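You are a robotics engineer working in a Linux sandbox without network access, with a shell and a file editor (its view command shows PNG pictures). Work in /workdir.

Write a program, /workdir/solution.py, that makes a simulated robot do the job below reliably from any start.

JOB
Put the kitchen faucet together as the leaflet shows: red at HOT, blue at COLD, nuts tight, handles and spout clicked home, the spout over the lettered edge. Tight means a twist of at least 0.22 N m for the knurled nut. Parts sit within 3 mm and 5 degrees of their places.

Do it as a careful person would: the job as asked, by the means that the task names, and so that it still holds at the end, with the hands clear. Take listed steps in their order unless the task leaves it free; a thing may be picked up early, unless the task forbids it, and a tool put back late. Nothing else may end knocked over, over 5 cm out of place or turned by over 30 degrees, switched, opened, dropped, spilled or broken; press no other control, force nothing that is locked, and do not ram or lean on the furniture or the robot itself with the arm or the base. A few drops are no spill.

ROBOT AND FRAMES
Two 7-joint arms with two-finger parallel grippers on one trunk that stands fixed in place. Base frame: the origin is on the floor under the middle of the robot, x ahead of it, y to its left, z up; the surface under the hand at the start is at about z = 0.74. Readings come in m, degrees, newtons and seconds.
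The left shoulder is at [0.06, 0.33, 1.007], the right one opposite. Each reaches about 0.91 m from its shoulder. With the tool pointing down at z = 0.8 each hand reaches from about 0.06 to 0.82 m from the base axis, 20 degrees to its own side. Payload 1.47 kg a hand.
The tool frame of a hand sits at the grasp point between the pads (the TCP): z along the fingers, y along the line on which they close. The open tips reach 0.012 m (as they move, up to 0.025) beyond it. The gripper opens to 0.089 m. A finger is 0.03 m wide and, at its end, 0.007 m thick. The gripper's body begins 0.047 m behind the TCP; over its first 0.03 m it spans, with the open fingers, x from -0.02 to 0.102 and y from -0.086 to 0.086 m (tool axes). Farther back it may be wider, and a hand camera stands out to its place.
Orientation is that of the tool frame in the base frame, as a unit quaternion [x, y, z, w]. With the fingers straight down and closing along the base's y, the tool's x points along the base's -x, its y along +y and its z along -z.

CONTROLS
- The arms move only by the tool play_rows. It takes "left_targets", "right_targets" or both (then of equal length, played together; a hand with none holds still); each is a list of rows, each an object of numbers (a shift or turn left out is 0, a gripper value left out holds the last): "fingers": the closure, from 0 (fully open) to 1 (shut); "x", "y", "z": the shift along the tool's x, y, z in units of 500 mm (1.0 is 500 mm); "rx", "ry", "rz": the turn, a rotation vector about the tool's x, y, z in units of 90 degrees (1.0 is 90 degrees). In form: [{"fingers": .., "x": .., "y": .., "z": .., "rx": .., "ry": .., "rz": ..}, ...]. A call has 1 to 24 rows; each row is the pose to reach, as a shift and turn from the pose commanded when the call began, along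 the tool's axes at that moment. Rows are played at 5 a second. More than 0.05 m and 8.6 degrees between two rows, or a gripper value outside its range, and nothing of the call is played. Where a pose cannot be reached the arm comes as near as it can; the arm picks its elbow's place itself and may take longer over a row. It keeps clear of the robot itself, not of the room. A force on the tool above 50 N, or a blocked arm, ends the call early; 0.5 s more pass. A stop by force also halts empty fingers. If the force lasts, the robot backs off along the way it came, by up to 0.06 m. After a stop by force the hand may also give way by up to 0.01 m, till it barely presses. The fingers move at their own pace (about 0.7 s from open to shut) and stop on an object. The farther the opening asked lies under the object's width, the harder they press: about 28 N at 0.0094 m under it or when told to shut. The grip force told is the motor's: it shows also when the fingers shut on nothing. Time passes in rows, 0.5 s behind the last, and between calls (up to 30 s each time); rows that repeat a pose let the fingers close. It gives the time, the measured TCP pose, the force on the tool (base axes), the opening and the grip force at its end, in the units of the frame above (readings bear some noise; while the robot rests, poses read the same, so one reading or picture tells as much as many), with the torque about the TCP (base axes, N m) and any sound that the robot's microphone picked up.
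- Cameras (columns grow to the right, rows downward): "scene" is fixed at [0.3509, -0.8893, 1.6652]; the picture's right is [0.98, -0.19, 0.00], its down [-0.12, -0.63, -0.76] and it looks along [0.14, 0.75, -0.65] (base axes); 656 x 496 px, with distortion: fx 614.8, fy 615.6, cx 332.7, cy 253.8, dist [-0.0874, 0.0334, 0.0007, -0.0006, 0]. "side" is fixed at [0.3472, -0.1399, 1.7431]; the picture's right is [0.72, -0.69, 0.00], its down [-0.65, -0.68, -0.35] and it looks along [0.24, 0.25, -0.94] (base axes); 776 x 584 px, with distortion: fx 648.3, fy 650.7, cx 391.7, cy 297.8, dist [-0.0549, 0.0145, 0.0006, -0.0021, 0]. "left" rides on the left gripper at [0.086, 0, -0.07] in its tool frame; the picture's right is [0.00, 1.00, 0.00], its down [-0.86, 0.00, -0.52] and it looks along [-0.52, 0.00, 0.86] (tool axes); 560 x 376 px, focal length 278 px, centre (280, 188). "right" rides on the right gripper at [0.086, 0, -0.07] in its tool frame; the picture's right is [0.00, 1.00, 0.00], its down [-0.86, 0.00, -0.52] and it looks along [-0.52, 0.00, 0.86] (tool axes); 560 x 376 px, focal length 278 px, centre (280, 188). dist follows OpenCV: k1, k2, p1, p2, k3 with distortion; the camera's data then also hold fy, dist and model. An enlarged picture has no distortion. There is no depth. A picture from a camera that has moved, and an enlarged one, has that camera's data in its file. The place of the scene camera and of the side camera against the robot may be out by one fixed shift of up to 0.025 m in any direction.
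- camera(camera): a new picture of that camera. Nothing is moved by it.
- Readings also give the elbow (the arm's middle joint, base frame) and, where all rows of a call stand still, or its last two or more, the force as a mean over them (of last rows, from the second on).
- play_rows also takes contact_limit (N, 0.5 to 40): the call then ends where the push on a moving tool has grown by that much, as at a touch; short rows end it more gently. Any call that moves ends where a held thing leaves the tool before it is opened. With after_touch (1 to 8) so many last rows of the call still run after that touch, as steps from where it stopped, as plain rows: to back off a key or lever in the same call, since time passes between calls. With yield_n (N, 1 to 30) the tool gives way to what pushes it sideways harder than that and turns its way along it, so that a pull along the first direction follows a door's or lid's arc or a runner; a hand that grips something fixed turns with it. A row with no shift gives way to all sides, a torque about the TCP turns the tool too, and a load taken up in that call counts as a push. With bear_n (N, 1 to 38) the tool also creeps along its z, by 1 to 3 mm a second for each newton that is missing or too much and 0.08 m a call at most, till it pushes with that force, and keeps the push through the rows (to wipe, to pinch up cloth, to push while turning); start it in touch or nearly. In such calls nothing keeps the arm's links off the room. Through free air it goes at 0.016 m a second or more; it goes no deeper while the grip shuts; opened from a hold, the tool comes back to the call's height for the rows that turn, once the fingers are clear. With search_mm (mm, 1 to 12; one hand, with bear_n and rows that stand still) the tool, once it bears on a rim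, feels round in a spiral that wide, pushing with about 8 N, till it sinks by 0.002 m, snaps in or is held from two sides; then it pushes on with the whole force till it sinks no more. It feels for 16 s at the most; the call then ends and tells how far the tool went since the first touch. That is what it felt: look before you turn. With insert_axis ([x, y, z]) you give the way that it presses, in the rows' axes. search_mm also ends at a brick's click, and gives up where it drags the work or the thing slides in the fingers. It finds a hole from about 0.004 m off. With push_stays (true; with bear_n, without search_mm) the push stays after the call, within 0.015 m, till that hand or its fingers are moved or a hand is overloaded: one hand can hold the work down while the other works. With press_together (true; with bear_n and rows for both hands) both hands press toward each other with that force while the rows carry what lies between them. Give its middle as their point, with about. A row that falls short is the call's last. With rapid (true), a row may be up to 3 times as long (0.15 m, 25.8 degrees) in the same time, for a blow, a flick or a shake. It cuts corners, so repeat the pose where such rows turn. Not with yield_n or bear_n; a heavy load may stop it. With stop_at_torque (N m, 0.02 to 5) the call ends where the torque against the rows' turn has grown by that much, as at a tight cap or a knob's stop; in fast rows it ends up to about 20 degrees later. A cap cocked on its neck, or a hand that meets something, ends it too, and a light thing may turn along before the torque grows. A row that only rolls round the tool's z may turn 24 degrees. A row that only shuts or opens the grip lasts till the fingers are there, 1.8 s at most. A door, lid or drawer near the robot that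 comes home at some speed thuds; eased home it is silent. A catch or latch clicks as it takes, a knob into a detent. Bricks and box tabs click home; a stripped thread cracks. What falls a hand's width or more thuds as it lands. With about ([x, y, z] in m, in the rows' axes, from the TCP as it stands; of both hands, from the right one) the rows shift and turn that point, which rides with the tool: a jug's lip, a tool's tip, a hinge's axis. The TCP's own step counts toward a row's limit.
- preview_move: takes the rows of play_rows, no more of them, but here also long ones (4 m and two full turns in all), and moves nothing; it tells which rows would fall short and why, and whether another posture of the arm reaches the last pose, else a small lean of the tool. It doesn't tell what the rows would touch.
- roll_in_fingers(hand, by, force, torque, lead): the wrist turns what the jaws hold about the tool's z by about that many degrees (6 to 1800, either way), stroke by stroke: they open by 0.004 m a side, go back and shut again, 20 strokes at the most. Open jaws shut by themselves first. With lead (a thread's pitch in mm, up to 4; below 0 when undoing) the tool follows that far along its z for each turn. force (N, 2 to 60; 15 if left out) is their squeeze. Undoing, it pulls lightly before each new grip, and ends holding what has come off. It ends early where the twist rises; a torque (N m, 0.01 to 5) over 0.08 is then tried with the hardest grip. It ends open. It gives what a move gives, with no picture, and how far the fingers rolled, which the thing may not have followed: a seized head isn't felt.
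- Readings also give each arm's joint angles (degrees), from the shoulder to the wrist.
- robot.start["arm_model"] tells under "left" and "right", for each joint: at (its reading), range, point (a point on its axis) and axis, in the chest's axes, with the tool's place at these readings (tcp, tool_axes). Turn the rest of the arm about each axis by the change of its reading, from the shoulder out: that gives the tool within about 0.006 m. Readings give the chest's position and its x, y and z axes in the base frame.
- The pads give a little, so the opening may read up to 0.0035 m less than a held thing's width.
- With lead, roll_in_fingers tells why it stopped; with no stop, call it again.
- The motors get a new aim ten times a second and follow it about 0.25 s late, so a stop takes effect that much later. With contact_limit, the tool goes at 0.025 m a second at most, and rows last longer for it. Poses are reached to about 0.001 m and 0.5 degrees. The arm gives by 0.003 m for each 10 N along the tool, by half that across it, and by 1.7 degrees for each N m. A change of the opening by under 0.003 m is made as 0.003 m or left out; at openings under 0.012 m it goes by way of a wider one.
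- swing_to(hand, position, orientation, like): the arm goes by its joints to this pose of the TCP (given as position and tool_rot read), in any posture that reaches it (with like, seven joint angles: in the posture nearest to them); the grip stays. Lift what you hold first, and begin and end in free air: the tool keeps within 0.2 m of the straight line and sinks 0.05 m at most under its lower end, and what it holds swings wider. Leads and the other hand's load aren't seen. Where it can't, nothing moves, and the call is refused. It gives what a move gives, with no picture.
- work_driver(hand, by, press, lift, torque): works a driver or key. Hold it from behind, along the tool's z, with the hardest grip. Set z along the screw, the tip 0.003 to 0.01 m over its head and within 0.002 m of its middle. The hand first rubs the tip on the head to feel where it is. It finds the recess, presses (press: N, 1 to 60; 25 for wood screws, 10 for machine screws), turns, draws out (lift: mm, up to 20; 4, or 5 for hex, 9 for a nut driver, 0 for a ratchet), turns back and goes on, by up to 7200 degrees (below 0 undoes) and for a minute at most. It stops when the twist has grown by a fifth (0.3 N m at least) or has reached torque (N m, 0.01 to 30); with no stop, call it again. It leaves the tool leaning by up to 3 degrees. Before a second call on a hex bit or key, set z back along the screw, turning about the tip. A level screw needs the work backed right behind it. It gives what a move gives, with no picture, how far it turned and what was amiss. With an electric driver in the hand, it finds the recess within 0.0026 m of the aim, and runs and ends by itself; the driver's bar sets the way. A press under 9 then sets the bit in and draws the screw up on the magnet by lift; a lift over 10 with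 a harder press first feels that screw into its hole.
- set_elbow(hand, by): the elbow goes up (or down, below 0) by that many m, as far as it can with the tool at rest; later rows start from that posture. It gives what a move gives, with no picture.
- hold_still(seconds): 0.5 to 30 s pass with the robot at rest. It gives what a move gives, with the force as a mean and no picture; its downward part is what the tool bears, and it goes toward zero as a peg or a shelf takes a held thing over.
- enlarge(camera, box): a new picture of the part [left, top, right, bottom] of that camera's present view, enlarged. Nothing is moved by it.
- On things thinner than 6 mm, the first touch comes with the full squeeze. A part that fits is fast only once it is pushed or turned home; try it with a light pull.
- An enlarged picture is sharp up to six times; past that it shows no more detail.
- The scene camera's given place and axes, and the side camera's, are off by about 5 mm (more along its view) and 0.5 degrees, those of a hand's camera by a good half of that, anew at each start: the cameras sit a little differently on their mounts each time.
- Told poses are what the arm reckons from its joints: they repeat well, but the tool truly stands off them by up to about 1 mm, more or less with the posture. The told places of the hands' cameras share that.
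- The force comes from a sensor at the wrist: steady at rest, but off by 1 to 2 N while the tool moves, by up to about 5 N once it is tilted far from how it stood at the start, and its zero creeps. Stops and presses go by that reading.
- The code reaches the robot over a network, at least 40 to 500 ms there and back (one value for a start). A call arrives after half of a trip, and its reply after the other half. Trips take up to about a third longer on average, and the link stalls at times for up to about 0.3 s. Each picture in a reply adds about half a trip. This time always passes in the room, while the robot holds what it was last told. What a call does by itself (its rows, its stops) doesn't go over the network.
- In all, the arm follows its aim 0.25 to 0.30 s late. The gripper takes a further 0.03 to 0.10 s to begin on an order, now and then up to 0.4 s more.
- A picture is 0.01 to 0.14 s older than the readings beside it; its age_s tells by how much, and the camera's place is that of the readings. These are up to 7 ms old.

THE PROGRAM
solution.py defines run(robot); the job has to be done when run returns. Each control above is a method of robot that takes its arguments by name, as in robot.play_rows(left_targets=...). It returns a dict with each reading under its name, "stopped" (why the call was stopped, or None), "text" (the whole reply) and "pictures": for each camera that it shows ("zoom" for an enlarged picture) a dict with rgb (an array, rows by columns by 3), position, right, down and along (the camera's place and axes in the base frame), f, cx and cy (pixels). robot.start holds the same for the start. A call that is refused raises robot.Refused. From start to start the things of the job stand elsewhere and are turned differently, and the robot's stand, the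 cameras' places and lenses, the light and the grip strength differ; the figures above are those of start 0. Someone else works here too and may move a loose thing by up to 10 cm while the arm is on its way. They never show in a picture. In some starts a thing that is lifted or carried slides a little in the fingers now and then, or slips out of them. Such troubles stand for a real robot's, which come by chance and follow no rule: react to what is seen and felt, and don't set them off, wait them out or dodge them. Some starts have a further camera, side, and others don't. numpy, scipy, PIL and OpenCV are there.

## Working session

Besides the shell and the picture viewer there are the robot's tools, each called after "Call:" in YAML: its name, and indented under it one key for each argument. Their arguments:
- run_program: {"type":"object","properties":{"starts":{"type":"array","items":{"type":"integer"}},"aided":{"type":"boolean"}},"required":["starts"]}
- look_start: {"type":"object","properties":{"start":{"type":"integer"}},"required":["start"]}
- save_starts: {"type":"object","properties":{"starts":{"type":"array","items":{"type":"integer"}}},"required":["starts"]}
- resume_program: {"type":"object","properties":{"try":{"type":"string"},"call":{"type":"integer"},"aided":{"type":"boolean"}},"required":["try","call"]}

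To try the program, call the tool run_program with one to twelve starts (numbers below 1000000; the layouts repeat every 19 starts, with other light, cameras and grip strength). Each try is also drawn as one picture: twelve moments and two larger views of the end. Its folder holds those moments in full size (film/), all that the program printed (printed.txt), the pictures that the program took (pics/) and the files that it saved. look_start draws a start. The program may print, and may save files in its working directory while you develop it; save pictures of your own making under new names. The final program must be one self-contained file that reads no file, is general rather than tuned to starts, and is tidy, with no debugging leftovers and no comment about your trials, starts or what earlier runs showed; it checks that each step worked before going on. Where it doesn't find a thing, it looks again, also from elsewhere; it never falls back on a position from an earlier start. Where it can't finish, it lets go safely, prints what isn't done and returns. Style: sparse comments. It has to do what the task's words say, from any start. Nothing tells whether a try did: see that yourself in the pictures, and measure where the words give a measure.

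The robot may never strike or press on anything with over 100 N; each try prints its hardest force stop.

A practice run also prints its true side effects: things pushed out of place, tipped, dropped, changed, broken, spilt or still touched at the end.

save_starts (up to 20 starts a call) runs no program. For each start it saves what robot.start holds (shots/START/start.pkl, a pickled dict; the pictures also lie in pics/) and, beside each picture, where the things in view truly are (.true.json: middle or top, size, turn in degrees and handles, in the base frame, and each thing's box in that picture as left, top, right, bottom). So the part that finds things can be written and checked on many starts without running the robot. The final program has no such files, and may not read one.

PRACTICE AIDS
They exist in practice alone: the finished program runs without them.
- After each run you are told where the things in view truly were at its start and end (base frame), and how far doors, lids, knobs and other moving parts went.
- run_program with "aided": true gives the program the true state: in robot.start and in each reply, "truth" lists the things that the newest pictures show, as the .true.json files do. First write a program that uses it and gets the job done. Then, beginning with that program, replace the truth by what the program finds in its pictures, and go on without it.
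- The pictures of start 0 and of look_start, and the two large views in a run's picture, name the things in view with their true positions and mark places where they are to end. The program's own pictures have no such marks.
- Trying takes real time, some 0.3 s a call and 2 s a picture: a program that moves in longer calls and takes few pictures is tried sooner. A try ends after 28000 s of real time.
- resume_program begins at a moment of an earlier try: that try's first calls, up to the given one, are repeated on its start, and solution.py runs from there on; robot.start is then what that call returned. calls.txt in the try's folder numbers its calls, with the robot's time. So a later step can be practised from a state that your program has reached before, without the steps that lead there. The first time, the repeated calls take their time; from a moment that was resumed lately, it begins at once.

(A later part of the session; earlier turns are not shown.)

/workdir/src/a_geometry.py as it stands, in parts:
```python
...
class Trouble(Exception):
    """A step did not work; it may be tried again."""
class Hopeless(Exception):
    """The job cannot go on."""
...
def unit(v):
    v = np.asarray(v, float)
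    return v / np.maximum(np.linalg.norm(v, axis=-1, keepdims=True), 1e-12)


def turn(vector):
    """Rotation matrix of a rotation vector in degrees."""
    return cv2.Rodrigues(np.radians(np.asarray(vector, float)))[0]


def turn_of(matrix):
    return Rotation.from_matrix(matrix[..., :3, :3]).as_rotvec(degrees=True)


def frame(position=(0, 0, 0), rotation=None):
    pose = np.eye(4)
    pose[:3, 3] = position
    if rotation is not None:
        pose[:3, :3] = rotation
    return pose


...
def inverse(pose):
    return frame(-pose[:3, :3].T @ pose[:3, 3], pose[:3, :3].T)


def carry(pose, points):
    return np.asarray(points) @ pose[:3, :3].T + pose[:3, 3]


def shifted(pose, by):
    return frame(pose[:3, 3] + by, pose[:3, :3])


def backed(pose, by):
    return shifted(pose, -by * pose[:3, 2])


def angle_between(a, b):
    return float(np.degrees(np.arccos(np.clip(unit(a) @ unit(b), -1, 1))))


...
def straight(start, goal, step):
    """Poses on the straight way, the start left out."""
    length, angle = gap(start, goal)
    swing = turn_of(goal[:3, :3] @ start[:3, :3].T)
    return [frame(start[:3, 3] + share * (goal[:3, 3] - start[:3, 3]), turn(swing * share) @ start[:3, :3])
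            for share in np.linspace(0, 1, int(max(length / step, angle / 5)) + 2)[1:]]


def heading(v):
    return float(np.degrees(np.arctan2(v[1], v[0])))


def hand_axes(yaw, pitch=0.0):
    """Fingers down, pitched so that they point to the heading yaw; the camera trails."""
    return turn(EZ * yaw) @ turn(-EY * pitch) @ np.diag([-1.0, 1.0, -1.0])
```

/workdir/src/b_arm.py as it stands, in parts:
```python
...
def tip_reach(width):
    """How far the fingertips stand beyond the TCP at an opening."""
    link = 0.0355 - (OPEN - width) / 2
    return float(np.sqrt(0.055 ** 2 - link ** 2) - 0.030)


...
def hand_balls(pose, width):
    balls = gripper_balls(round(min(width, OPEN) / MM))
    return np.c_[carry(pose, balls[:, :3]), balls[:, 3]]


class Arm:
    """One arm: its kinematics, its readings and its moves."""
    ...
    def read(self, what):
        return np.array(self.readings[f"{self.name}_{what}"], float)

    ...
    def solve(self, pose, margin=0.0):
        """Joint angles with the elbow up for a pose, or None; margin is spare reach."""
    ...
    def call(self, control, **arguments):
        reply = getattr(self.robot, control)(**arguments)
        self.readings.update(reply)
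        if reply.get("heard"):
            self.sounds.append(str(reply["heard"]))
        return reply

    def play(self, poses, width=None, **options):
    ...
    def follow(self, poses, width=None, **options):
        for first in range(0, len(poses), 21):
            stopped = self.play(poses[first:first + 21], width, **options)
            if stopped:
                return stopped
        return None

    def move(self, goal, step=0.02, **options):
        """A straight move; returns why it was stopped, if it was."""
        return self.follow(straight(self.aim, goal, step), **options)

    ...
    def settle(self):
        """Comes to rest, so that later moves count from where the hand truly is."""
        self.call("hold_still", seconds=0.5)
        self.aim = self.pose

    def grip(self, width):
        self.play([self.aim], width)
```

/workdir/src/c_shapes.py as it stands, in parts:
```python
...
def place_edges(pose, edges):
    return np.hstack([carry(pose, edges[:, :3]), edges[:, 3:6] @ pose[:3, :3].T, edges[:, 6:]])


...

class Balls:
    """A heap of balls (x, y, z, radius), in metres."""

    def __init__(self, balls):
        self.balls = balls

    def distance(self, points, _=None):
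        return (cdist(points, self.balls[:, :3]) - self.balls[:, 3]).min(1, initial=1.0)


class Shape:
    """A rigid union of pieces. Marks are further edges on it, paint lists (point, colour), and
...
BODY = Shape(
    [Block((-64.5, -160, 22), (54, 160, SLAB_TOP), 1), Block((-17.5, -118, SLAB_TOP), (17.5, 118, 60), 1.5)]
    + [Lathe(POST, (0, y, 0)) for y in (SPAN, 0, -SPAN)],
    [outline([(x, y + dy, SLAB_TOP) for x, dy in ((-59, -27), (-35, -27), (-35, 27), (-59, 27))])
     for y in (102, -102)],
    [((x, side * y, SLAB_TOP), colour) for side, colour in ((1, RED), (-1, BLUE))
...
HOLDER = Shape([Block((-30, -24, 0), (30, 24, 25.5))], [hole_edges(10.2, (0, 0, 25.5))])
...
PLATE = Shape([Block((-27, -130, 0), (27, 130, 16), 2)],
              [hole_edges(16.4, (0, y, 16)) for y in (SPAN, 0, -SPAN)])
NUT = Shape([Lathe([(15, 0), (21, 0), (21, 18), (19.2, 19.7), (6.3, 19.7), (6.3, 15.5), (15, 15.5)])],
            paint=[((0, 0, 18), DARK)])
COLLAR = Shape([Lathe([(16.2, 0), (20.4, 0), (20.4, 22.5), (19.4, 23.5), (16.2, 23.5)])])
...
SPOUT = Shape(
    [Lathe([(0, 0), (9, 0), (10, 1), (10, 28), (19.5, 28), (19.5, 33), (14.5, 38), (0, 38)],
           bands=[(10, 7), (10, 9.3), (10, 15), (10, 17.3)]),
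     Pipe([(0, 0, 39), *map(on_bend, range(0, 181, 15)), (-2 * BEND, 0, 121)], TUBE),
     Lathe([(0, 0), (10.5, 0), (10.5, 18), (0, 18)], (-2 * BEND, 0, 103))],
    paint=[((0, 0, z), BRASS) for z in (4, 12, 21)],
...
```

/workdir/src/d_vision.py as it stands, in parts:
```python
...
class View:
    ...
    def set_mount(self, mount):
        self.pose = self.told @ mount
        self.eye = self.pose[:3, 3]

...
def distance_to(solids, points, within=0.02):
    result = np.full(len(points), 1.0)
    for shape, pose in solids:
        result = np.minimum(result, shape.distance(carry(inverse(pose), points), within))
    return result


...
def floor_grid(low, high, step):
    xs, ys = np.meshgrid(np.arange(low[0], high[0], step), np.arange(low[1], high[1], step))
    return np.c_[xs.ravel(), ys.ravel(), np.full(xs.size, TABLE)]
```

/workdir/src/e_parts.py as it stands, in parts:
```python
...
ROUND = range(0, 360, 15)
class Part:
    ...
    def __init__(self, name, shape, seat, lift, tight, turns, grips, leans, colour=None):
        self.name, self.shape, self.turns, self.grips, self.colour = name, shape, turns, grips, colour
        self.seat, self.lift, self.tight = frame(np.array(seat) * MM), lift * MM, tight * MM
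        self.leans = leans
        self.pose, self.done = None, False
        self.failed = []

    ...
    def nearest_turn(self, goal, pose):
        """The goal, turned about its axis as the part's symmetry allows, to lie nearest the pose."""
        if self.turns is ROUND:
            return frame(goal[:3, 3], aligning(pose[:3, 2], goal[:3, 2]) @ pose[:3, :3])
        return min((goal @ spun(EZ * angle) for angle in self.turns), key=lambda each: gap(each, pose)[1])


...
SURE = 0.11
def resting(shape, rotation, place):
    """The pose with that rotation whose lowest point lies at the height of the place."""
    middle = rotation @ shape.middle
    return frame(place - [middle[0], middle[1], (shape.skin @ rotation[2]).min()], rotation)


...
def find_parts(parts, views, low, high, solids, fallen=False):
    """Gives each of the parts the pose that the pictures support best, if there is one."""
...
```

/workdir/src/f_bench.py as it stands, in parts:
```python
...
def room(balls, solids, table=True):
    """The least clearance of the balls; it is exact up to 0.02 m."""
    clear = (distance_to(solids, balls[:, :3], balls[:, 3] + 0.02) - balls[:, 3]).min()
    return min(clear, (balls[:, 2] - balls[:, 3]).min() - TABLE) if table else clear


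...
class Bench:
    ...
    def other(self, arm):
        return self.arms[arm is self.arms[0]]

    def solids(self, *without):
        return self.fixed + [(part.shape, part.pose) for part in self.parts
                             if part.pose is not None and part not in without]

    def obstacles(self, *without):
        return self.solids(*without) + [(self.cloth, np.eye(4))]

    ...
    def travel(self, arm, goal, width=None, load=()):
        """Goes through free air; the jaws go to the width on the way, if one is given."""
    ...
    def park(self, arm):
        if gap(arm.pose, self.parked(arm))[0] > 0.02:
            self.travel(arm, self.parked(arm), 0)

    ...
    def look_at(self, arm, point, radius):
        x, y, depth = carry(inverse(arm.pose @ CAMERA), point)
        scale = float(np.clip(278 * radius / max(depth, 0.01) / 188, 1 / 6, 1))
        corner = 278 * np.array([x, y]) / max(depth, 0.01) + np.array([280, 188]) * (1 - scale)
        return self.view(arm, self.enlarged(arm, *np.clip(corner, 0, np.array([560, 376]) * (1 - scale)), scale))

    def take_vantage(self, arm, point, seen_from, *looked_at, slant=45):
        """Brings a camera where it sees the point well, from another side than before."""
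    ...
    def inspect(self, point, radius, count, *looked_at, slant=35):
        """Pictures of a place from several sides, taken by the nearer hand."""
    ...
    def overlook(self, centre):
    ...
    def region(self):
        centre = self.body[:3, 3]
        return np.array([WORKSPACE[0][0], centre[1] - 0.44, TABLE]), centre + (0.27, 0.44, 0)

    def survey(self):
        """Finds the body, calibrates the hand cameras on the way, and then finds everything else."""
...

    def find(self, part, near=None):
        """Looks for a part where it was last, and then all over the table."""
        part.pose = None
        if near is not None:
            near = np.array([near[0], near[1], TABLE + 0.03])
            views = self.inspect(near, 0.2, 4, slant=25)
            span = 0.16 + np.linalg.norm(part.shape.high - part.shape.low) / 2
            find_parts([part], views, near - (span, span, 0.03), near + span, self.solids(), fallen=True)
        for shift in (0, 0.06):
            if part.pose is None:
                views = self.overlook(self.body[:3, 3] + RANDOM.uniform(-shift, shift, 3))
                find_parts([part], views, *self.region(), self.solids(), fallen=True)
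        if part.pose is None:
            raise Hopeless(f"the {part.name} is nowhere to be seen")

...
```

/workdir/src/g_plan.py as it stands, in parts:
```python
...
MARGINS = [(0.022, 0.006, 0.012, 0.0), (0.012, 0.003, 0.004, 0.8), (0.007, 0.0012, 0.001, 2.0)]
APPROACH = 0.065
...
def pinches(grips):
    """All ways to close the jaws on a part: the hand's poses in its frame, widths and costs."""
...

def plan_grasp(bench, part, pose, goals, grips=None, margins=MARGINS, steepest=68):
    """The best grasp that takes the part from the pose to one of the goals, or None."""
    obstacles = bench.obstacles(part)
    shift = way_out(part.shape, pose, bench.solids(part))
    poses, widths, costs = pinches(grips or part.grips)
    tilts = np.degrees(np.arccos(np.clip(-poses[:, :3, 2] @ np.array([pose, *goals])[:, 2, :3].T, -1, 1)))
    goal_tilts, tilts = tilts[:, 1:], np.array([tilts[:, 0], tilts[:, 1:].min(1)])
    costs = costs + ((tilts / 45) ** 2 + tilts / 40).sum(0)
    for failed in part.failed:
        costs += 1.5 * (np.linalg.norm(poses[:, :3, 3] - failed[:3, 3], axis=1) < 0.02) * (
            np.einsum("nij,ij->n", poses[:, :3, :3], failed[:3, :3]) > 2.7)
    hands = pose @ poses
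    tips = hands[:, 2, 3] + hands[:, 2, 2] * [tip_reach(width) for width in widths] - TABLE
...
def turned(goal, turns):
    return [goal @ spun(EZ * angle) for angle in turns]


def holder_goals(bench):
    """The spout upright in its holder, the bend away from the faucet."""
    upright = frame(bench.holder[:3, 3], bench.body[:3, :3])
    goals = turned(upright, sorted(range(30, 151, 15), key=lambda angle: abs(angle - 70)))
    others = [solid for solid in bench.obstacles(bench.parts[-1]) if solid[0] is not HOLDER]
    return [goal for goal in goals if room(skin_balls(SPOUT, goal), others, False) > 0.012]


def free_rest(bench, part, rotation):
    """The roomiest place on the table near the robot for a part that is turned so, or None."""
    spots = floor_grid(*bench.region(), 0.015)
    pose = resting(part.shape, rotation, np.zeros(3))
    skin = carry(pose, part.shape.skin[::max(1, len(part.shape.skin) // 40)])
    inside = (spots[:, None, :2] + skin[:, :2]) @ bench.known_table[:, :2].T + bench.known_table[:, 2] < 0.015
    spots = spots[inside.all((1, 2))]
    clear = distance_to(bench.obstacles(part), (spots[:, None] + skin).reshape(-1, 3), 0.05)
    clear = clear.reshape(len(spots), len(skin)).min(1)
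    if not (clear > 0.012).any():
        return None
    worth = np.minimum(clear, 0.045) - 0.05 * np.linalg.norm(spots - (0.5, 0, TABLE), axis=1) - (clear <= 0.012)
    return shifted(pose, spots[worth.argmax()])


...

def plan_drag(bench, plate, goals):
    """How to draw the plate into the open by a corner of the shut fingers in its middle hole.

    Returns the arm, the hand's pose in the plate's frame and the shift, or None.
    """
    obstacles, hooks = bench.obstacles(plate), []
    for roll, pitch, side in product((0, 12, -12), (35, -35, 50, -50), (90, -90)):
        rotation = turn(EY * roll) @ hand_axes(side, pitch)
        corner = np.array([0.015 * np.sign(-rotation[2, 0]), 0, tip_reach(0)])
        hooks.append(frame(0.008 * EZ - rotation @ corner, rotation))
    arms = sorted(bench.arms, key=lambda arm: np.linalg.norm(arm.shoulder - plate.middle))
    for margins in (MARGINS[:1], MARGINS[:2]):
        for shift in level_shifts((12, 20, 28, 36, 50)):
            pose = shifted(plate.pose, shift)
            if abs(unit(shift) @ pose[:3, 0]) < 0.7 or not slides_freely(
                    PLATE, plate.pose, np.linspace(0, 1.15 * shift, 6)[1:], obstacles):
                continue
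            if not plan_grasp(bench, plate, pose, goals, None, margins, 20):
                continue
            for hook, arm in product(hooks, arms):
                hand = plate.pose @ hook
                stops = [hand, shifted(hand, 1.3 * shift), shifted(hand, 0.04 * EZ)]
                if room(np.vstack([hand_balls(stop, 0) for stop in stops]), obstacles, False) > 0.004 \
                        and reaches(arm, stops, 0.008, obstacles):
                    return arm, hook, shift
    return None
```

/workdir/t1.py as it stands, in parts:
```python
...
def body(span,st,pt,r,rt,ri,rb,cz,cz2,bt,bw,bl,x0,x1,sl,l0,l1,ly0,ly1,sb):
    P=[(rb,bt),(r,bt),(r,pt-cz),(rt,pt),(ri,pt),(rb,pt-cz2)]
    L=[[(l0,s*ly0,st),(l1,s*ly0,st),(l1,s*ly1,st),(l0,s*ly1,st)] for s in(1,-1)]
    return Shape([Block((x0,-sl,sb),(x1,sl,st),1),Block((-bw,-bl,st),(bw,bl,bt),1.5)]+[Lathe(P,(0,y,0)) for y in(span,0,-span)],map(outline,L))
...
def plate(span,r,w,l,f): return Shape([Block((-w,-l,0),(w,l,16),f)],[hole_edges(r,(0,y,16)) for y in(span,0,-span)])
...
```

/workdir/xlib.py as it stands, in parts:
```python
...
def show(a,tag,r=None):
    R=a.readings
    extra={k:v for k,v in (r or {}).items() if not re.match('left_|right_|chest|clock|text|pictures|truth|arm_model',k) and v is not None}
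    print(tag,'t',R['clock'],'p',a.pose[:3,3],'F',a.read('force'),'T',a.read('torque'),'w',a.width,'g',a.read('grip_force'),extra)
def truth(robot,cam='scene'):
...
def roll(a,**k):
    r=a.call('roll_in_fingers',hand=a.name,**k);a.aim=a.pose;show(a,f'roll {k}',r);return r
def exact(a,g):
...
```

```bash
cd /workdir; python - <<'E'
p='/workdir/src/g_plan.py';s=open(p).read()
a=s.index('def free_rest');b=s.index('def plan_drag')
s=s[:a]+'''def free_rests(bench, part, least):
    """For each way in which the part can lie, the roomiest place near the robot; the best first."""
    spots, rests = floor_grid(*bench.region(), 0.015), []
    for lean in part.leans:
        for yaw in (0,) if lean[2, 2] > 0.999 and part.turns is ROUND else range(0, 360, 30):
            pose = resting(part.shape, turn(EZ * yaw) @ lean, np.zeros(3))
            skin = carry(pose, part.shape.skin[::max(1, len(part.shape.skin) // 40)])
            beyond = (spots[:, None, :2] + skin[:, :2]) @ bench.known_table[:, :2].T + bench.known_table[:, 2]
            inside = spots[beyond.max((1, 2)) < 0.015]
            clear = distance_to(bench.obstacles(part), (inside[:, None] + skin).reshape(-1, 3), 0.05)
            clear = clear.reshape(len(inside), len(skin)).min(1)
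            worth = np.minimum(clear, 0.045) - 0.05 * np.linalg.norm(inside - (0.52, 0, TABLE), axis=1)
            if len(inside) and clear[worth.argmax()] > least:
                rests.append((worth.max(), shifted(pose, inside[worth.argmax()])))
    return [pose for _, pose in sorted(rests, key=lambda rest: -rest[0])]


def plan_by_stages(bench, part, goals, least):
    """A grasp that lays the part down so that a second one gets it to a goal, or None."""
    for steepest, rest in product((50, 68), free_rests(bench, part, least)):
        if angle_between(rest[2, :3], part.pose[2, :3]) < 130 or part.shape is not SPOUT:
            if plan_grasp(bench, part, rest, goals, MARGINS[:2], steepest):
                grasp = plan_grasp(bench, part, part.pose, turned(rest, part.turns))
                if grasp:
                    return grasp
    return None


'''+s[b:]
s=s.replace("def plan_grasp(bench, part, pose, goals, grips=None, margins=MARGINS, steepest=68):","def plan_grasp(bench, part, pose, goals, margins=MARGINS, steepest=68):")
s=s.replace("pinches(grips or part.grips)","pinches(part.grips)").replace("goals, None, margins, 20)","goals, margins, 20)")
s=s.replace('''def holder_goals(bench):
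    """The spout upright in its holder, the bend away from the faucet."""''','''def holder_goals(bench, yaws):
    """The spout upright in its holder; at a yaw of 90 degrees its bend points away from the faucet."""''')
s=s.replace("sorted(range(30, 151, 15), key=","sorted(yaws, key=").replace("bench, yaws)","bench, angles)").replace("sorted(yaws,","sorted(angles,")
open(p,'w').write(s)

p='/workdir/src/c_shapes.py';s=open(p).read()
s=s.replace('''class Balls:''','''class Placed:
    """A shape as a piece of a larger one."""

    def __init__(self, shape, pose):
        self.shape, self.pose, self.edges = shape, pose, place_edges(pose, shape.edges)

    def distance(self, points):
        return self.shape.distance(carry(inverse(self.pose), points))


class Balls:''')
open(p,'w').write(s)

p='/workdir/src/e_parts.py';s=open(p).read()
s=s.replace('''        self.pose, self.done = None, False
''','''        self.size = float(np.linalg.norm(shape.high - shape.low)) / 2
        self.pose = self.last_seen = None
        self.fast = self.done = False
''')
open(p,'w').write(s)

p='/workdir/src/f_bench.py';s=open(p).read()
a=s.index('    def find(self')
s=s[:a]+'''    def find(self, part):
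        """Looks for a part where it was last, and then all over the table."""
        if part.last_seen is not None:
            near = np.array([*part.last_seen[:2], TABLE + 0.03])
            views = self.inspect(near, 0.2, 4, slant=25)
            span = 0.16 + part.size
            find_parts([part], views, near - (span, span, 0.03), near + span, self.solids(), fallen=True)
        for shift in (0, 0.06):
            if part.pose is None:
                views = self.overlook(self.body[:3, 3] + RANDOM.uniform(-shift, shift, 3))
                find_parts([part], views, *self.region(), self.solids(), fallen=True)
        if part.pose is None:
            raise Hopeless(f"the {part.name} is nowhere to be seen")

    def register(self, view, landmark, *without):
        """Shifts a view so that it shows a fixture where that is known to be."""
        shape, pose = landmark
        others = [(part.shape, part.pose) for part in self.parts
                  if part.pose is not None and not part.done and part not in without]
        seen, support = fit(shape, pose, [view], (3, 3, 0, 0, 0, 0), others=others, axes=view.pose[:3, :3])
        note("register", view.hand, (seen - pose)[:3, 3] / MM, support)
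        if support > 0.07 and gap(seen, pose)[0] < 0.005:
            view.set_mount(inverse(view.told) @ shifted(view.pose, pose[:3, 3] - seen[:3, 3]))
        return view


'''
open(p,'w').write(s)

p='/workdir/src/b_arm.py';s=open(p).read()
s=s.rstrip('\n')+'''

    def reach(self, goal, **options):
        """A straight move that ends at rest and makes up for what the hand fell short."""
        for _ in range(3):
            stopped = self.move(goal, **options)
            self.settle()
            if stopped or gap(self.pose, goal)[0] < 0.4 * MM and gap(self.pose, goal)[1] < 0.3:
                return stopped
        return None

    def push(self, floor, limit, zero):
        """Presses straight down in steps, steering against the arm's give, to a height, a force or a snap."""
        line, heard = self.pose, len(self.sounds)
        for _ in range(60):
            force = self.read("mean force") - zero
            note("  push", (self.pose[:3, 3] - line[:3, 3]) / MM, (self.pose[2, 3] - floor) / MM, force, self.read("torque"), self.sounds[heard:])
            if force[2] > limit or self.pose[2, 3] < floor or self.sounds[heard:]:
                break
            line = shifted(line, force * (0.1 * MM, 0.1 * MM, 0))
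            step = 0.8 * (line - self.pose)[:3, 3] * (1, 1, 0) - 0.003 * EZ
            rotation = turn(0.8 * turn_of(line[:3, :3] @ self.pose[:3, :3].T)) @ self.aim[:3, :3]
            if self.play([frame(self.aim[:3, 3] + step, rotation)] * 3):
                break
        self.move(self.pose, step=0.01)
        self.settle()
        return "snap" in " ".join(self.sounds[heard:])


'''
open(p,'w').write(s)
E
cat > src/h_job.py <<'E'
# ---------------------------------------------------------------- the job

PUSH, TWIST = 44.0, 0.4


class Job(Bench):
    """Takes the parts to their seats one by one, and looks and feels whether each step worked."""

    def __init__(self, robot):
        super().__init__(robot)
        self.spout = self.parts[-1]

    def seat(self, part):
        return self.body @ part.seat

    def faucet(self):
        """The body with what has been put on it, as a landmark."""
        pieces = [Placed(part.shape, inverse(self.body) @ part.pose) for part in self.parts if part.done]
        return Shape([Placed(BODY, np.eye(4)), *pieces]), self.body

    def misfit(self, part, goal):
        """How far the part is beside and above the goal, and by how many degrees it is turned from it."""
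        goal = part.nearest_turn(goal, part.pose)
        offset = part.pose[:3, 3] - goal[:3, 3]
        return float(np.hypot(*offset[:2])), offset[2], gap(goal, part.pose)[1]

    def stands_on(self, part, goal, turns=True):
        beside, above, angle = self.misfit(part, goal)
        angle = angle if turns else angle_between(part.pose[:3, 2], EZ)
        return beside < 0.003 and abs(above) < part.tight + 0.003 and angle < 4.5

    def lose(self, part, why, near=None):
        part.last_seen, part.pose = part.middle if near is None else near, None
        raise Trouble(f"the {part.name} {why}")

    def confirm(self, arm, part):
        """Checks from close by that the part lies where it is thought to."""
        view = self.look_at(arm, part.middle, part.size + 0.01)
        pose, support = fit(part.shape, part.pose, [view], LYING, (3, *FINE), self.solids(part))
        pose = part.nearest_turn(pose, part.pose) if part.pose[2, 2] > 0.99 else pose
        note("confirm", part, pose, support, [view])
        if support < SURE - 0.03:
            self.lose(part, "is not where it was")
        (distance, angle), part.pose = gap(pose, part.pose), pose
        if distance > 0.007 or angle > 6:
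            raise Trouble(f"the {part.name} has shifted")

    def pick(self, part, grasp):
        arm = grasp.arm
        self.park(self.other(arm))
        self.travel(arm, backed(part.pose @ grasp.pinch, APPROACH), grasp.opening)
        self.confirm(arm, part)
        hand = part.pose @ grasp.pinch
        if arm.reach(backed(hand, APPROACH - 0.005), contact_limit=6) or arm.reach(hand, contact_limit=6):
            part.failed.append(grasp.pinch)
            self.withdraw(arm, APPROACH)
            self.lose(part, "could not be reached")
        arm.grip(0)
        arm.settle()
        note("gripped", arm.width, grasp.width, arm.read("grip_force"), arm.read("force"))
        if not -0.006 < arm.width - grasp.width < 0.004:
            part.failed.append(grasp.pinch)
            self.let_go(arm, grasp.opening, APPROACH)
            self.lose(part, "was missed")
        held = inverse(arm.pose) @ part.pose
        for shift in (grasp.way_out, grasp.way_out + 0.04 * EZ):
            if shift.any():
                stopped = arm.move(shifted(hand, shift), contact_limit=20)
                self.check_hold(arm, part, held)
                if stopped:
                    part.failed.append(grasp.pinch)
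                    arm.settle()
                    arm.move(hand, contact_limit=8)
                    self.let_go(arm, grasp.opening, APPROACH)
                    self.lose(part, "is caught on something")
        return held

    def check_hold(self, arm, part, held):
        part.pose = arm.pose @ held
        if arm.width < 0.004:
            arm.settle()
            self.lose(part, "slipped out of the fingers")

    def withdraw(self, arm, by):
        arm.settle()
        arm.move(backed(arm.pose, by), contact_limit=15)
        arm.settle()

    def let_go(self, arm, opening, by=0.04):
        arm.settle()
        arm.grip(opening)
        self.withdraw(arm, by)

    def watch(self, arm, part, point, landmark, again=False):
        """Pictures of a part by the hand at work and, from the side, by the other one."""
        radius, observer = part.size + 0.02, self.other(arm)
        views = [self.look_at(arm, point, radius)]
        try:
            if not again:
                self.take_vantage(observer, point, [views[0].eye], part, slant=55)
            views.append(self.look_at(observer, point, radius))
        except Trouble:
            pass
        return [self.register(view, landmark) for view in views] if landmark else views

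    def measure_hold(self, arm, part, held, landmark, again):
        """Where the part truly sits in the hand, reckoned from the landmark."""
        part.pose = arm.pose @ held
        views = self.watch(arm, part, (part.middle + part.pose[:3, 3]) / 2, landmark, again)
        others = self.solids(part)
        plain = fit(part.shape, part.pose, views, (9, 9, 9, 0, 0, 0), (3, *FINE), others)
        free = fit(part.shape, part.pose, views, LOOSE, (4, 3, *FINE), others)
        note("hold plain", part, *plain, views)
        note("hold free", part, *free, [])
        pose, support = free if free[1] > plain[1] + 0.01 or part.turns is not ROUND else plain
        if support < SURE - 0.04:
            raise Trouble(f"the {part.name} cannot be made out in the hand")
        part.pose = part.nearest_turn(pose, part.pose) if pose[2, 2] > 0.9 else pose
        return inverse(arm.pose) @ part.pose

    def lower(self, arm, part, hand, zero):
        """Lowers the held part as far as it goes freely, feeling for the hole if it lands on a rim."""
        def left():
            return arm.pose[2, 3] - hand[2, 3] - part.tight

        arm.move(shifted(hand, (part.tight - 0.002) * EZ), contact_limit=4)
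        arm.settle()
        note("lowered", left() / MM, arm.read("mean force") - zero)
        if left() > 0.003:
            down = arm.aim[:3, :3].T @ -EZ
            arm.play([arm.aim] * 3, bear_n=8, search_mm=5, insert_axis=down.tolist())
            arm.settle()
            note("searched", left() / MM, (arm.pose - hand)[:3, 3] / MM, arm.read("mean force") - zero)
            arm.push(hand[2, 3] + part.tight, 12, zero)
        return left() < 0.003

    def place(self, part, grasp, held, landmark):
        arm, goal = grasp.arm, grasp.goal
        self.travel(arm, shifted(goal, part.lift * EZ) @ inverse(held), load=(part, held))
        for attempt in range(3):
            held = self.measure_hold(arm, part, held, landmark, attempt > 0)
            hand = part.nearest_turn(goal, part.pose) @ inverse(held) if landmark else goal @ inverse(held)
            arm.reach(shifted(hand, (part.lift - 0.004) * EZ), contact_limit=6)
            zero = arm.read("mean force")
            if not landmark:
                arm.move(shifted(hand, -0.004 * EZ), contact_limit=3)
                break
            if self.lower(arm, part, hand, zero):
                break
            arm.move(shifted(hand, part.lift * EZ), contact_limit=20)
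            arm.settle()
            self.check_hold(arm, part, held)
        else:
            raise Trouble(f"the {part.name} does not go in")
        if landmark and landmark[0] is not HOLDER and part.shape not in (PLATE, NUT, COLLAR):
            part.fast = arm.push(hand[2, 3] - 0.008, PUSH, zero)
        part.pose = goal
        self.let_go(arm, grasp.opening)

    def review(self, arm, part, landmark, again=True):
        """Finds how a part stands after the hand has left it."""
        views = self.watch(arm, part, part.middle, landmark, again)
        fits = [fit(part.shape, shifted(part.pose, rise * EZ), views, LOOSE, (3, *FINE), self.solids(part))
                for rise in np.arange(0, part.tight + MM, 0.006)]
        pose, support = max(fits, key=lambda each: each[1])
        note("review", part, pose, support, views)
        if support < SURE - 0.02:
            self.lose(part, "is not where it was put")
        part.pose = pose

    def transfer(self, part, grasp, landmark):
        origin, arm = part.pose, grasp.arm
        note("transfer", part.name, arm.name, grasp.opening, grasp.way_out, grasp.pinch[:3, 3])
        held = self.pick(part, grasp)
        try:
            self.place(part, grasp, held, landmark)
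        except Trouble as trouble:
            print(trouble)
            arm.settle()
            self.check_hold(arm, part, held)
            self.put_back(part, grasp, held, origin)
        self.review(arm, part, landmark)

    def put_back(self, part, grasp, held, origin):
        arm, hand = grasp.arm, origin @ inverse(held)
        try:
            self.park(self.other(arm))
            self.travel(arm, shifted(hand, grasp.way_out + 0.04 * EZ), load=(part, held))
            arm.follow(straight(arm.aim, shifted(hand, grasp.way_out), 0.02) + straight(shifted(hand, grasp.way_out), hand, 0.02),
                       contact_limit=4)
        except Trouble:
            arm.settle()
            self.check_hold(arm, part, held)
            arm.move(shifted(arm.pose, (TABLE - arm.pose[2, 3]) * EZ), contact_limit=4)
        part.failed.append(grasp.pinch)
        part.pose = arm.pose @ held
        self.let_go(arm, grasp.opening, APPROACH)
        self.lose(part, "was put down again")

    def drag(self, plate, arm, hook, shift):
        self.park(self.other(arm))
        self.travel(arm, shifted(plate.pose @ hook, 0.04 * EZ), 0)
        self.confirm(arm, plate)
        hand = plate.pose @ hook
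        stopped = arm.reach(shifted(hand, 0.03 * EZ), contact_limit=5) or arm.reach(hand, contact_limit=4)
        if not stopped:
            stopped = arm.reach(shifted(hand, shift + 0.0055 * unit(shift)), contact_limit=12)
            plate.pose = shifted(plate.pose, (arm.pose - hand)[:3, 3] * (1, 1, 0) - 0.0055 * unit(shift))
            arm.move(shifted(arm.pose, -0.003 * unit(shift)))
        note("dragged", stopped)
        arm.reach(shifted(arm.aim, 0.04 * EZ), contact_limit=15)
        if stopped:
            self.lose(plate, "could not be drawn out")
        self.confirm(arm, plate)

    def advance(self, part, goals, landmark, least=0.01):
        """Takes a part to one of the goals or a stage nearer; False if there is no way."""
        grasp = plan_grasp(self, part, part.pose, goals, MARGINS[:2] if part.shape is PLATE else MARGINS)
        if not grasp and part.shape is PLATE:
            plan = plan_drag(self, part, goals) if part.pose[2, 2] > 0.99 else None
            if plan:
                self.drag(part, *plan)
                return True
            grasp = plan_grasp(self, part, part.pose, goals)
        if not grasp:
            grasp, landmark = plan_by_stages(self, part, goals, least), None
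        if grasp:
            self.transfer(part, grasp, landmark)
        return bool(grasp)

    def above(self, part, height, width, turn_room=0):
        """An arm and a pose of its hand, straight down, with the fingertips at a height over the part's seat."""
        tips = shifted(self.seat(part), (height + tip_reach(width)) * EZ)[:3, 3]
        options = []
        for arm, yaw in product(self.arms, range(0, 360, 15)):
            hands = [frame(tips, hand_axes(yaw - by)) for by in np.linspace(0, turn_room, turn_room // 20 + 1)]
            postures = [arm.solve(hand, 0.002) for hand in hands + [shifted(hands[0], 0.04 * EZ)]]
            if all(joints is not None for joints in postures) and np.ptp(postures, axis=0)[6] < turn_room + 20:
                clear = room(np.vstack([hand_balls(hand, width) for hand in hands]), self.obstacles(
                    *(other for other in self.parts if other is part or other.done and other.shape is not SPOUT)))
                options.append((np.linalg.norm(tips - arm.shoulder) + abs(np.mean(postures, axis=0)[6]) / 2000
                                - 20 * min(clear, 0.015), clear, arm, hands[0]))
        _, clear, arm, hand = min(options, key=lambda option: option[0], default=(0, 0, None, None))
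        if clear < 0.002:
            raise Trouble(f"no hand can work on the {part.name}")
        self.park(self.other(arm))
        self.travel(arm, shifted(hand, 0.04 * EZ), width)
        view = self.look_at(arm, part.middle, part.size + 0.02)
        eye = view.eye
        return arm, shifted(hand, eye - self.register(view, self.faucet()).eye)

    def tighten(self, nut):
        height = nut.pose[2, 3] - self.seat(nut)[2, 3]
        arm, hand = self.above(nut, 0.003 + max(height, 0), 0.062, 160)
        if arm.reach(shifted(hand, 0.035 * EZ)) or arm.reach(hand, contact_limit=6):
            self.withdraw(arm, 0.04)
            self.lose(nut, "could not be reached")
        for _ in range(16):
            reply = arm.call("roll_in_fingers", hand=arm.name, by=150, force=25, torque=TWIST, lead=2)
            arm.settle()
            note("rolled", reply["fingers rolled"], reply["strokes"], reply["stopped"], (arm.pose - hand)[:3, 3] / MM, turn_of(arm.pose @ inverse(hand)), arm.width, reply["heard"] if "heard" in reply else "", reply["clock"])
            if reply["stopped"]:
                nut.fast = "torque asked for" in reply["stopped"]
                break
            hand = frame([*hand[:2, 3], arm.pose[2, 3]], hand[:3, :3])
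            arm.follow(straight(arm.aim, hand, 0.02)[2::3] + [hand])
        self.let_go(arm, 0.062)
        nut.pose = self.seat(nut)
        self.review(arm, nut, self.faucet(), False)

    def press_home(self, part):
        height = part.pose[2, 3] - self.seat(part)[2, 3]
        arm, hand = self.above(part, part.shape.high[2] + height, 0)
        arm.reach(shifted(hand, 0.01 * EZ), contact_limit=6)
        zero = arm.read("mean force")
        part.fast = arm.push(hand[2, 3] - height - 0.003, PUSH, zero)
        self.withdraw(arm, 0.04)
        part.pose = self.seat(part) if part.turns is ROUND else part.pose
        self.review(arm, part, self.faucet(), False)

    def is_home(self, part):
        pushed_in = part.tight > 0.01
        return self.misfit(part, self.seat(part))[1] < 0.002 and (part.fast or pushed_in or not part.tight)

    def stowed(self):
        return self.stands_on(self.spout, self.holder, False)

    def step(self, part):
        """One step toward having the part home."""
        if self.stands_on(part, self.seat(part)):
            if self.is_home(part):
                part.done = True
                if part.shape is not PLATE:
                    part.pose = part.nearest_turn(self.seat(part), part.pose)
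            elif part.shape is NUT:
                self.tighten(part)
            else:
                self.press_home(part)
        elif part is self.spout and part.pose[2, 2] < 0.98 and not self.stowed():
            if not self.advance(part, holder_goals(self, range(-30, 211, 15)), (HOLDER, self.holder)):
                raise Trouble("there is no way to stand the spout up")
        elif not self.advance(part, turned(self.seat(part), part.turns), self.faucet()):
            self.lose(part, "cannot be gripped as it lies")

    def stow_step(self, spout):
        """Stands the spout in its holder, out of the way; True when nothing more is to be done."""
        return self.stowed() or not self.advance(spout, holder_goals(self, range(30, 151, 15)),
                                                 (HOLDER, self.holder), 0.02)

    def persist(self, part, step, tries):
        for _ in range(tries):
            try:
                if part.pose is None:
                    self.find(part)
                if step(part) or part.done:
                    return
            except Trouble as trouble:
                print(trouble)
                for arm in self.arms:
                    arm.settle()

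    def work(self):
        self.survey()
        self.persist(self.spout, self.stow_step, 8)
        for part in self.parts:
            self.persist(part, self.step, 14)
            if not part.done:
                raise Hopeless(f"the {part.name} would not go on")
            print(f"the {part.name} is on")


def run(robot):
    job = Job(robot)
    try:
        job.work()
    except Hopeless as hopeless:
        print(hopeless)
    for arm in job.arms:
        job.park(arm)
    undone = [part.name for part in job.parts if not part.done]
    print("not done: " + ", ".join(undone) if undone else "the faucet is together")
E
cat > devnote.py <<'E'
# dev only: prints notes, compares fits with the truth, keeps the views
import pickle as _pk, time as _tm
np.set_printoptions(precision=2,suppress=True,linewidth=200)
_D=dict(job=None,n=0,truth={})
_init=Job.__init__
def _i(self,robot):
    _D['job']=self;_init(self,robot)
Job.__init__=_i
_call=Arm.call
def _c(self,control,**k):
    r=_call(self,control,**k)
    if r.get('truth'): _D['truth']=r['truth']
    st=r.get('stopped')
    if r.get('heard') or (st and control!='roll_in_fingers'): print('    [%s %s t=%.0f] %s | %s'%(self.name,control,r['clock'],(st or '')[:110],r.get('heard') or ''))
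    return r
Arm.call=_c
def note(*a):
    if len(a)==5 and isinstance(a[1],Part):
        tag,p,pose,su,views=a
        key={'hot handle':'red cap','cold handle':'blue cap','hot nut':'nut','cold nut':'nut','spout':'faucet spout'}.get(p.name,p.name)
        c=carry(pose,p.shape.middle);t=[t for t in _D['truth'] if key in t['name']]
        tr=''
        if t:
            t=min(t,key=lambda t:np.linalg.norm(c-t['centre']));tr='| true-fit %s yaw %s tilt %s'%((t['centre']-c)/MM,t.get('yaw'),t.get('tilt'))
        print('  %s#%d %s s=%.2f d=%s r=%s yaw %.1f tilt %.1f %s'%(tag,_D['n'],p.name,su,(c-p.middle)/MM,turn_of(pose@inverse(p.pose)),heading(pose[:,0]),angle_between(pose[:3,2],EZ),tr),flush=True)
        if views:
            J=_D['job'];V=[]
            for v in views:
                w=dict(v.__dict__);w['levels']={};w['free']=v.free.astype(np.float16);V.append(w)
            _pk.dump(dict(tag=tag,name=p.name,prior=p.pose,pose=pose,views=V,poses=[q.pose for q in J.parts],done=[q.done for q in J.parts],body=J.body,holder=J.holder,hands=[(x.pose,x.width) for x in J.arms],truth=_D['truth']),open('n%03d.pkl'%_D['n'],'wb'))
            _D['n']+=1
    else:
        print('  ',*[('%.3f'%x if isinstance(x,float) else x) for x in a],flush=True)
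E
cat > build.sh <<'E'
#!/bin/bash
# dev build: sources + notes
cat src/*.py devnote.py $1 > solution.py
python -c "import ast;ast.parse(open('solution.py').read())"
E
chmod +x build.sh; ./build.sh; echo 'def note(*a): pass' >> dev.py; python -m pyflakes solution.py 2>&1 | head; df -h . | tail -1; du -sh runs
```

```text
python3.13: No module named pyflakes
/dev/vda        252G  2.9G   79G   4% /
1.4G	runs
```

Call:
run_program:
  starts: [0,11,17]
  aided: true

```text
start 0: the program ran to its end; ended at 1852 s after 987 calls; force stops 21, the hardest at 86 N; side effects: none; picture: runs/024_start0/film.png
truly, at the start (base frame, m): deck plate middle [0.537, 0.049, 0.748], turned -94.0 degrees; hot cartridge middle [0.535, 0.218, 0.768], turned -162.0 degrees; cold cartridge middle [0.782, 0.248, 0.768], turned -164.0 degrees; spout collar middle [0.415, 0.086, 0.752], turned 124.0 degrees; knurled nut middle [0.481, 0.282, 0.75], turned -178.0 degrees; red capped handle middle [0.448, -0.128, 0.757], turned -95.0 degrees; knurled nut middle [0.439, 0.205, 0.75], turned -66.0 degrees; blue capped handle middle [0.506, -0.202, 0.757], turned 180.0 degrees; faucet spout middle [0.579, -0.085, 0.779], turned 58.0 degrees
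truly, at the end (base frame, m): deck plate middle [0.65, 0.031, 0.798], turned -90.0 degrees; hot cartridge middle [0.65, 0.132, 0.83], turned -155.0 degrees; cold cartridge middle [0.65, -0.072, 0.83], turned -159.0 degrees; spout collar middle [0.65, 0.031, 0.818], turned 120.0 degrees; knurled nut middle [0.65, 0.132, 0.827], turned -172.0 degrees; red capped handle middle [0.65, 0.132, 0.857], turned -89.0 degrees; knurled nut middle [0.65, -0.072, 0.827], turned -64.0 degrees; blue capped handle middle [0.65, -0.072, 0.857], turned 179.0 degrees; faucet spout middle [0.652, -0.186, 0.836], turned -101.0 degrees; folded blue t-shirt middle [0.612, -0.45, 0.769], turned -89.0 degrees; folded blue t-shirt middle [0.607, -0.448, 0.749], turned -91.0 degrees
 tool passed its limit at 56 N (the readings are from after th | 
the right camera has no place to look from
    [right play_rows t=1494] stopped in row 8 (right hand): the force on the tool passed its limit at 50 N (the readings are from after the | 
    [right play_rows t=1497] stopped in row 9 (right hand): the force on the tool passed its limit at 60 N (the readings are from after the | 
    [right play_rows t=1525] stopped in row 3 (right hand): the force on the tool passed its limit at 56 N (the readings are from after the | 
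the right camera has no place to look from
    [right play_rows t=1546] stopped in row 16 (right hand): the force on the tool passed its limit at 50 N (the readings are from after th | 
the right camera has no place to look from
the right camera has no place to look from
the right camera has no place to look from
    [right play_rows t=1634] stopped in row 21 (right hand): the force on the tool passed its limit at 50 N (the readings are from after th | 
the right camera has no place to look from
    [right play_rows t=1646] stopped in row 3 (right hand): the force on the tool passed its limit at 60 N (the readings are from after the | 
the right camera has no place to look from
    [right play_rows t=1701] stopped in row 13 (right hand): the force on the tool passed its limit at 58 N (the readings are from after th | 
    [right play_rows t=1816] stopped in row 11 (right hand): the arm was blocked (hand on something outside); the commanded pose is now the | 
    [right play_rows t=1818] stopped in row 4 (right hand): the force on the tool passed its limit at 71 N (the readings are from after the | 
    [right play_rows t=1836] stopped in row 3 (right hand): the force on the tool passed its limit at 58 N (the readings are from after the | 
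the right hand was stopped: stopped in row 3 (right hand): the force on the tool passed its limit at 58 N (the readings are from after the stop); the commanded pose is now the measured one
    [right play_rows t=1840] stopped in row 3 (right hand): the force on the tool passed its limit at 86 N (the readings are from after the | 
    [right play_rows t=1841] stopped in row 3 (right hand): the force on the tool passed its limit at 68 N (the readings are from after the | 
    [right play_rows t=1843] stopped in row 3 (right hand): the force on the tool passed its limit at 65 N (the readings are from after the | 
the right camera has no place to look from
the spout would not go on
not done: spout

start 11: the program ran to its end; ended at 410 s after 241 calls; force stops 1, the hardest at 89 N; side effects: none; picture: runs/024_start11/film.png
truly, at the start (base frame, m): deck plate middle [0.519, 0.002, 0.748], turned -88.0 degrees; hot cartridge middle [0.505, 0.217, 0.768], turned 51.0 degrees; cold cartridge middle [0.42, 0.147, 0.768], turned 90.0 degrees; spout collar middle [0.417, -0.026, 0.752], turned -88.0 degrees; knurled nut middle [0.435, 0.238, 0.75], turned 175.0 degrees; red capped handle middle [0.415, -0.102, 0.757], turned -29.0 degrees; knurled nut middle [0.419, 0.078, 0.75], turned -64.0 degrees; blue capped handle middle [0.463, -0.262, 0.757], turned 148.0 degrees; faucet spout middle [0.6, -0.276, 0.755], turned -148.0 degrees
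truly, at the end (base frame, m): deck plate middle [0.649, -0.02, 0.798], turned -90.0 degrees; hot cartridge middle [0.505, 0.217, 0.768], turned 51.0 degrees; cold cartridge middle [0.42, 0.147, 0.768], turned 90.0 degrees; spout collar middle [0.417, -0.026, 0.752], turned -88.0 degrees; knurled nut middle [0.435, 0.238, 0.75], turned 175.0 degrees; red capped handle middle [0.415, -0.102, 0.757], turned -29.0 degrees; knurled nut middle [0.419, 0.078, 0.75], turned -64.0 degrees; blue capped handle middle [0.463, -0.262, 0.757], turned 148.0 degrees; faucet spout middle [0.657, -0.269, 0.836], turned -62.0 degrees; folded blue t-shirt middle [0.612, -0.505, 0.769], turned -89.0 degrees; folded blue t-shirt middle [0.607, -0.499, 0.749], turned -91.0 degrees
ked; the commanded pose now li | 
   register left [-0.16  0.38 -0.19] 0.411
   register right [-0.01 -0.71 -1.28] 0.299
  hold plain#6 deck plate s=0.05 d=[4.42 0.83 2.48] r=[0. 0. 0.] yaw -3.2 tilt 27.0 | true-fit [ -4.68   1.77 -17.81] yaw -90.0 tilt 0
  hold free#7 deck plate s=0.16 d=[ 2.25 -3.06 -0.85] r=[-1.18  1.76  2.59] yaw 0.0 tilt 25.2 | true-fit [ -2.51   5.66 -14.47] yaw -90.0 tilt 0
    [left play_rows t=318] stopped in row 1 (left hand): the force on the tool changed by as much as was asked; the commanded pose now li | 
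    [left play_rows t=320] stopped in row 1 (left hand): the force on the tool changed by as much as was asked; the commanded pose now li | 
   lowered 16.938 [-3.75  1.96  0.02]
    [left play_rows t=324] stopped in row 3 (left hand): it sank and bears again, or is held from two sides; the commanded pose is now th | 
   searched 16.138 [-7.65 -5.1  16.14] [-7.83  4.24 -0.17]
     push [0. 0. 0.] 16.138 [-7.83  4.24 -0.17] [ 0.01 -0.96 -0.21] []
     push [ 0.88 -0.32  0.  ] 16.138 [-4.67  2.72  3.39] [ 0.01 -0.22 -0.34] []
     push [ 1.25 -0.6   0.  ] 16.138 [ 8.6  -3.36  4.98] [-0.1  -0.25 -0.23] []
     push [ 0.29 -0.36  0.1 ] 16.238 [ 5.81 -2.09  9.  ] [-0.14 -0.14 -0.21] []
     push [-0.29 -0.15  0.1 ] 16.238 [ 3.58 -1.52 13.2 ] [-0.1  -0.65  0.05] []
    [left play_rows t=335] stopped in row 2 (left hand): the force on the tool changed by as much as was asked; the commanded pose now li | 
the deck plate does not go in
    [left play_rows t=349] stopped in row 4 (left hand): the force on the tool passed its limit at 89 N (the readings are from after the  | 
    [left play_rows t=351] stopped in row 1 (left hand): the force on the tool changed by as much as was asked; the commanded pose now li | 
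the deck plate was put down again
the right camera has no place to look from
the right camera has no place to look from
the right camera has no place to look from
the right camera has no place to look from
the right camera has no place to look from
the right camera has no place to look from
the right camera has no place to look from
the right camera has no place to look from
the right camera has no place to look from
the right camera has no place to look from
the right camera has no place to look from
the right camera has no place to look from
the right camera has no place to look from
the deck plate would not go on
not done: deck plate, hot cartridge, cold cartridge, hot nut, cold nut, hot handle, cold handle, collar, spout

start 17: the program ran to its end; ended at 1350 s after 725 calls; force stops 0; side effects: none; picture: runs/024_start17/film.png
truly, at the start (base frame, m): deck plate middle [0.538, 0.107, 0.748], turned -87.0 degrees; hot cartridge middle [0.586, 0.304, 0.768], turned 94.0 degrees; cold cartridge middle [0.737, 0.132, 0.768], turned -48.0 degrees; spout collar middle [0.443, 0.054, 0.752], turned -2.0 degrees; knurled nut middle [0.515, 0.341, 0.75], turned 99.0 degrees; red capped handle middle [0.435, -0.062, 0.757], turned 106.0 degrees; knurled nut middle [0.432, 0.292, 0.75], turned 26.0 degrees; blue capped handle middle [0.508, -0.06, 0.757], turned -120.0 degrees; faucet spout middle [0.587, -0.127, 0.755], turned 12.0 degrees; folded blue t-shirt middle [0.612, -0.351, 0.769], turned -89.0 degrees; folded blue t-shirt middle [0.607, -0.348, 0.749], turned -91.0 degrees
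truly, at the end (base frame, m): deck plate middle [0.65, 0.13, 0.798], turned -90.0 degrees; hot cartridge middle [0.65, 0.232, 0.83], turned 94.0 degrees; cold cartridge middle [0.65, 0.028, 0.83], turned -46.0 degrees; spout collar middle [0.649, 0.13, 0.818], turned 4.0 degrees; knurled nut middle [0.65, 0.232, 0.827], turned 97.0 degrees; red capped handle middle [0.65, 0.232, 0.857], turned 90.0 degrees; knurled nut middle [0.65, 0.028, 0.827], turned 18.0 degrees; blue capped handle middle [0.65, 0.028, 0.857], turned -90.0 degrees; faucet spout middle [0.604, 0.13, 0.9], turned -90.0 degrees; folded blue t-shirt middle [0.612, -0.351, 0.769], turned -89.0 degrees; folded blue t-shirt middle [0.607, -0.348, 0.749], turned -91.0 degrees
 -2.0 tilt 0
   gripped 0.040 0.041 27.6 [-0.2 -0.7 -0.2]
   register left [1.25 0.13 0.1 ] 0.355
   register right [ 0.09 -0.26 -0.49] 0.340
  hold plain#29 collar s=0.41 d=[-1.63  0.68  0.42] r=[0. 0. 0.] yaw 14.5 tilt 0.2 | true-fit [1.23 0.07 0.13] yaw 4.0 tilt 0
  hold free#30 collar s=0.41 d=[-1.58  0.65  0.4 ] r=[-0.13 -0.45 -0.26] yaw 14.3 tilt 0.3 | true-fit [1.18 0.1  0.15] yaw 4.0 tilt 0
    [left play_rows t=1235] stopped in row 2 (left hand): the force on the tool changed by as much as was asked; the commanded pose now li | 
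   lowered 0.719 [ 0.27 -0.09  0.95]
   register left [ 1.13 -0.06  0.2 ] 0.394
   register right [-0.05 -0.14 -0.32] 0.364
  review#30 collar s=0.40 d=[-0.69 -0.    0.1 ] r=[0.46 0.24 0.64] yaw 15.5 tilt 0.5 | true-fit [ 0.6  -0.16  0.15] yaw 4.0 tilt 0
the collar is on
   transfer spout left 0.040 [0. 0. 0.] [0.01 0.01 0.11]
  confirm#31 spout s=0.13 d=[0.38 0.65 0.  ] r=[ 0.   -0.   -0.96] yaw 73.7 tilt 0.5 | true-fit [-0.03 -2.06 -1.72] yaw -15.0 tilt 2
   gripped 0.018 0.018 27.8 [-0.2  0.2  0. ]
   register left [ 0.82 -0.35 -0.12] 0.203
   register right [ 0.1  -0.24 -0.55] 0.179
  hold plain#32 spout s=0.14 d=[0.18 1.33 0.3 ] r=[0. 0. 0.] yaw -0.1 tilt 0.5 | true-fit [-1.65 -2.09 -2.05] yaw -90.0 tilt 3
  hold free#33 spout s=0.31 d=[-1.42 -1.01 -1.49] r=[ 2.31 -1.47 -0.11] yaw -0.2 tilt 2.5 | true-fit [-0.05  0.25 -0.26] yaw -90.0 tilt 3
    [left play_rows t=1313] stopped in row 2 (left hand): the force on the tool changed by as much as was asked; the commanded pose now li | 
   lowered 1.067 [0.07 0.07 1.65]
     push [0. 0. 0.] 10.067 [0.07 0.07 1.65] [ 0.04 -0.04  0.02] []
     push [-0.31  0.29  0.  ] 10.067 [ 0.34 -0.11  4.86] [ 0.03 -0.03  0.03] []
     push [ 0.06 -0.2  -0.1 ] 9.967 [-1.03  1.06  9.41] [0.06 0.11 0.01] []
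     push [ 0.56 -0.3  -0.2 ] 9.867 [-1.05  0.57 13.13] [-0.03  0.13  0.02] []
     push [ 0.57 -0.56 -0.2 ] 9.867 [-1.4   0.03 16.59] [-0.11  0.21  0.  ] []
     push [ 0.91 -0.56 -0.3 ] 9.767 [-2.18  0.57 20.46] [-0.11  0.3   0.  ] []
     push [ 0.73 -0.52 -0.3 ] 9.767 [-1.22  0.03 23.2 ] [-0.16  0.19  0.  ] []
    [left play_rows t=1325]  | snap
     push [ 0.75 -0.42 -1.3 ] 8.767 [-3.89 -0.01 26.28] [-0.26  0.15  0.06] ['snap']
   register left [ 1.1  -0.4  -0.25] 0.243
   register right [-0.01 -0.18 -0.36] 0.196
  review#33 spout s=0.29 d=[ 0.46 -0.2  -0.05] r=[-0.53  0.26  0.5 ] yaw 0.4 tilt 0.6 | true-fit [-0.05 -0.05  0.73] yaw -90.0 tilt 0
the spout is on
the faucet is together
```

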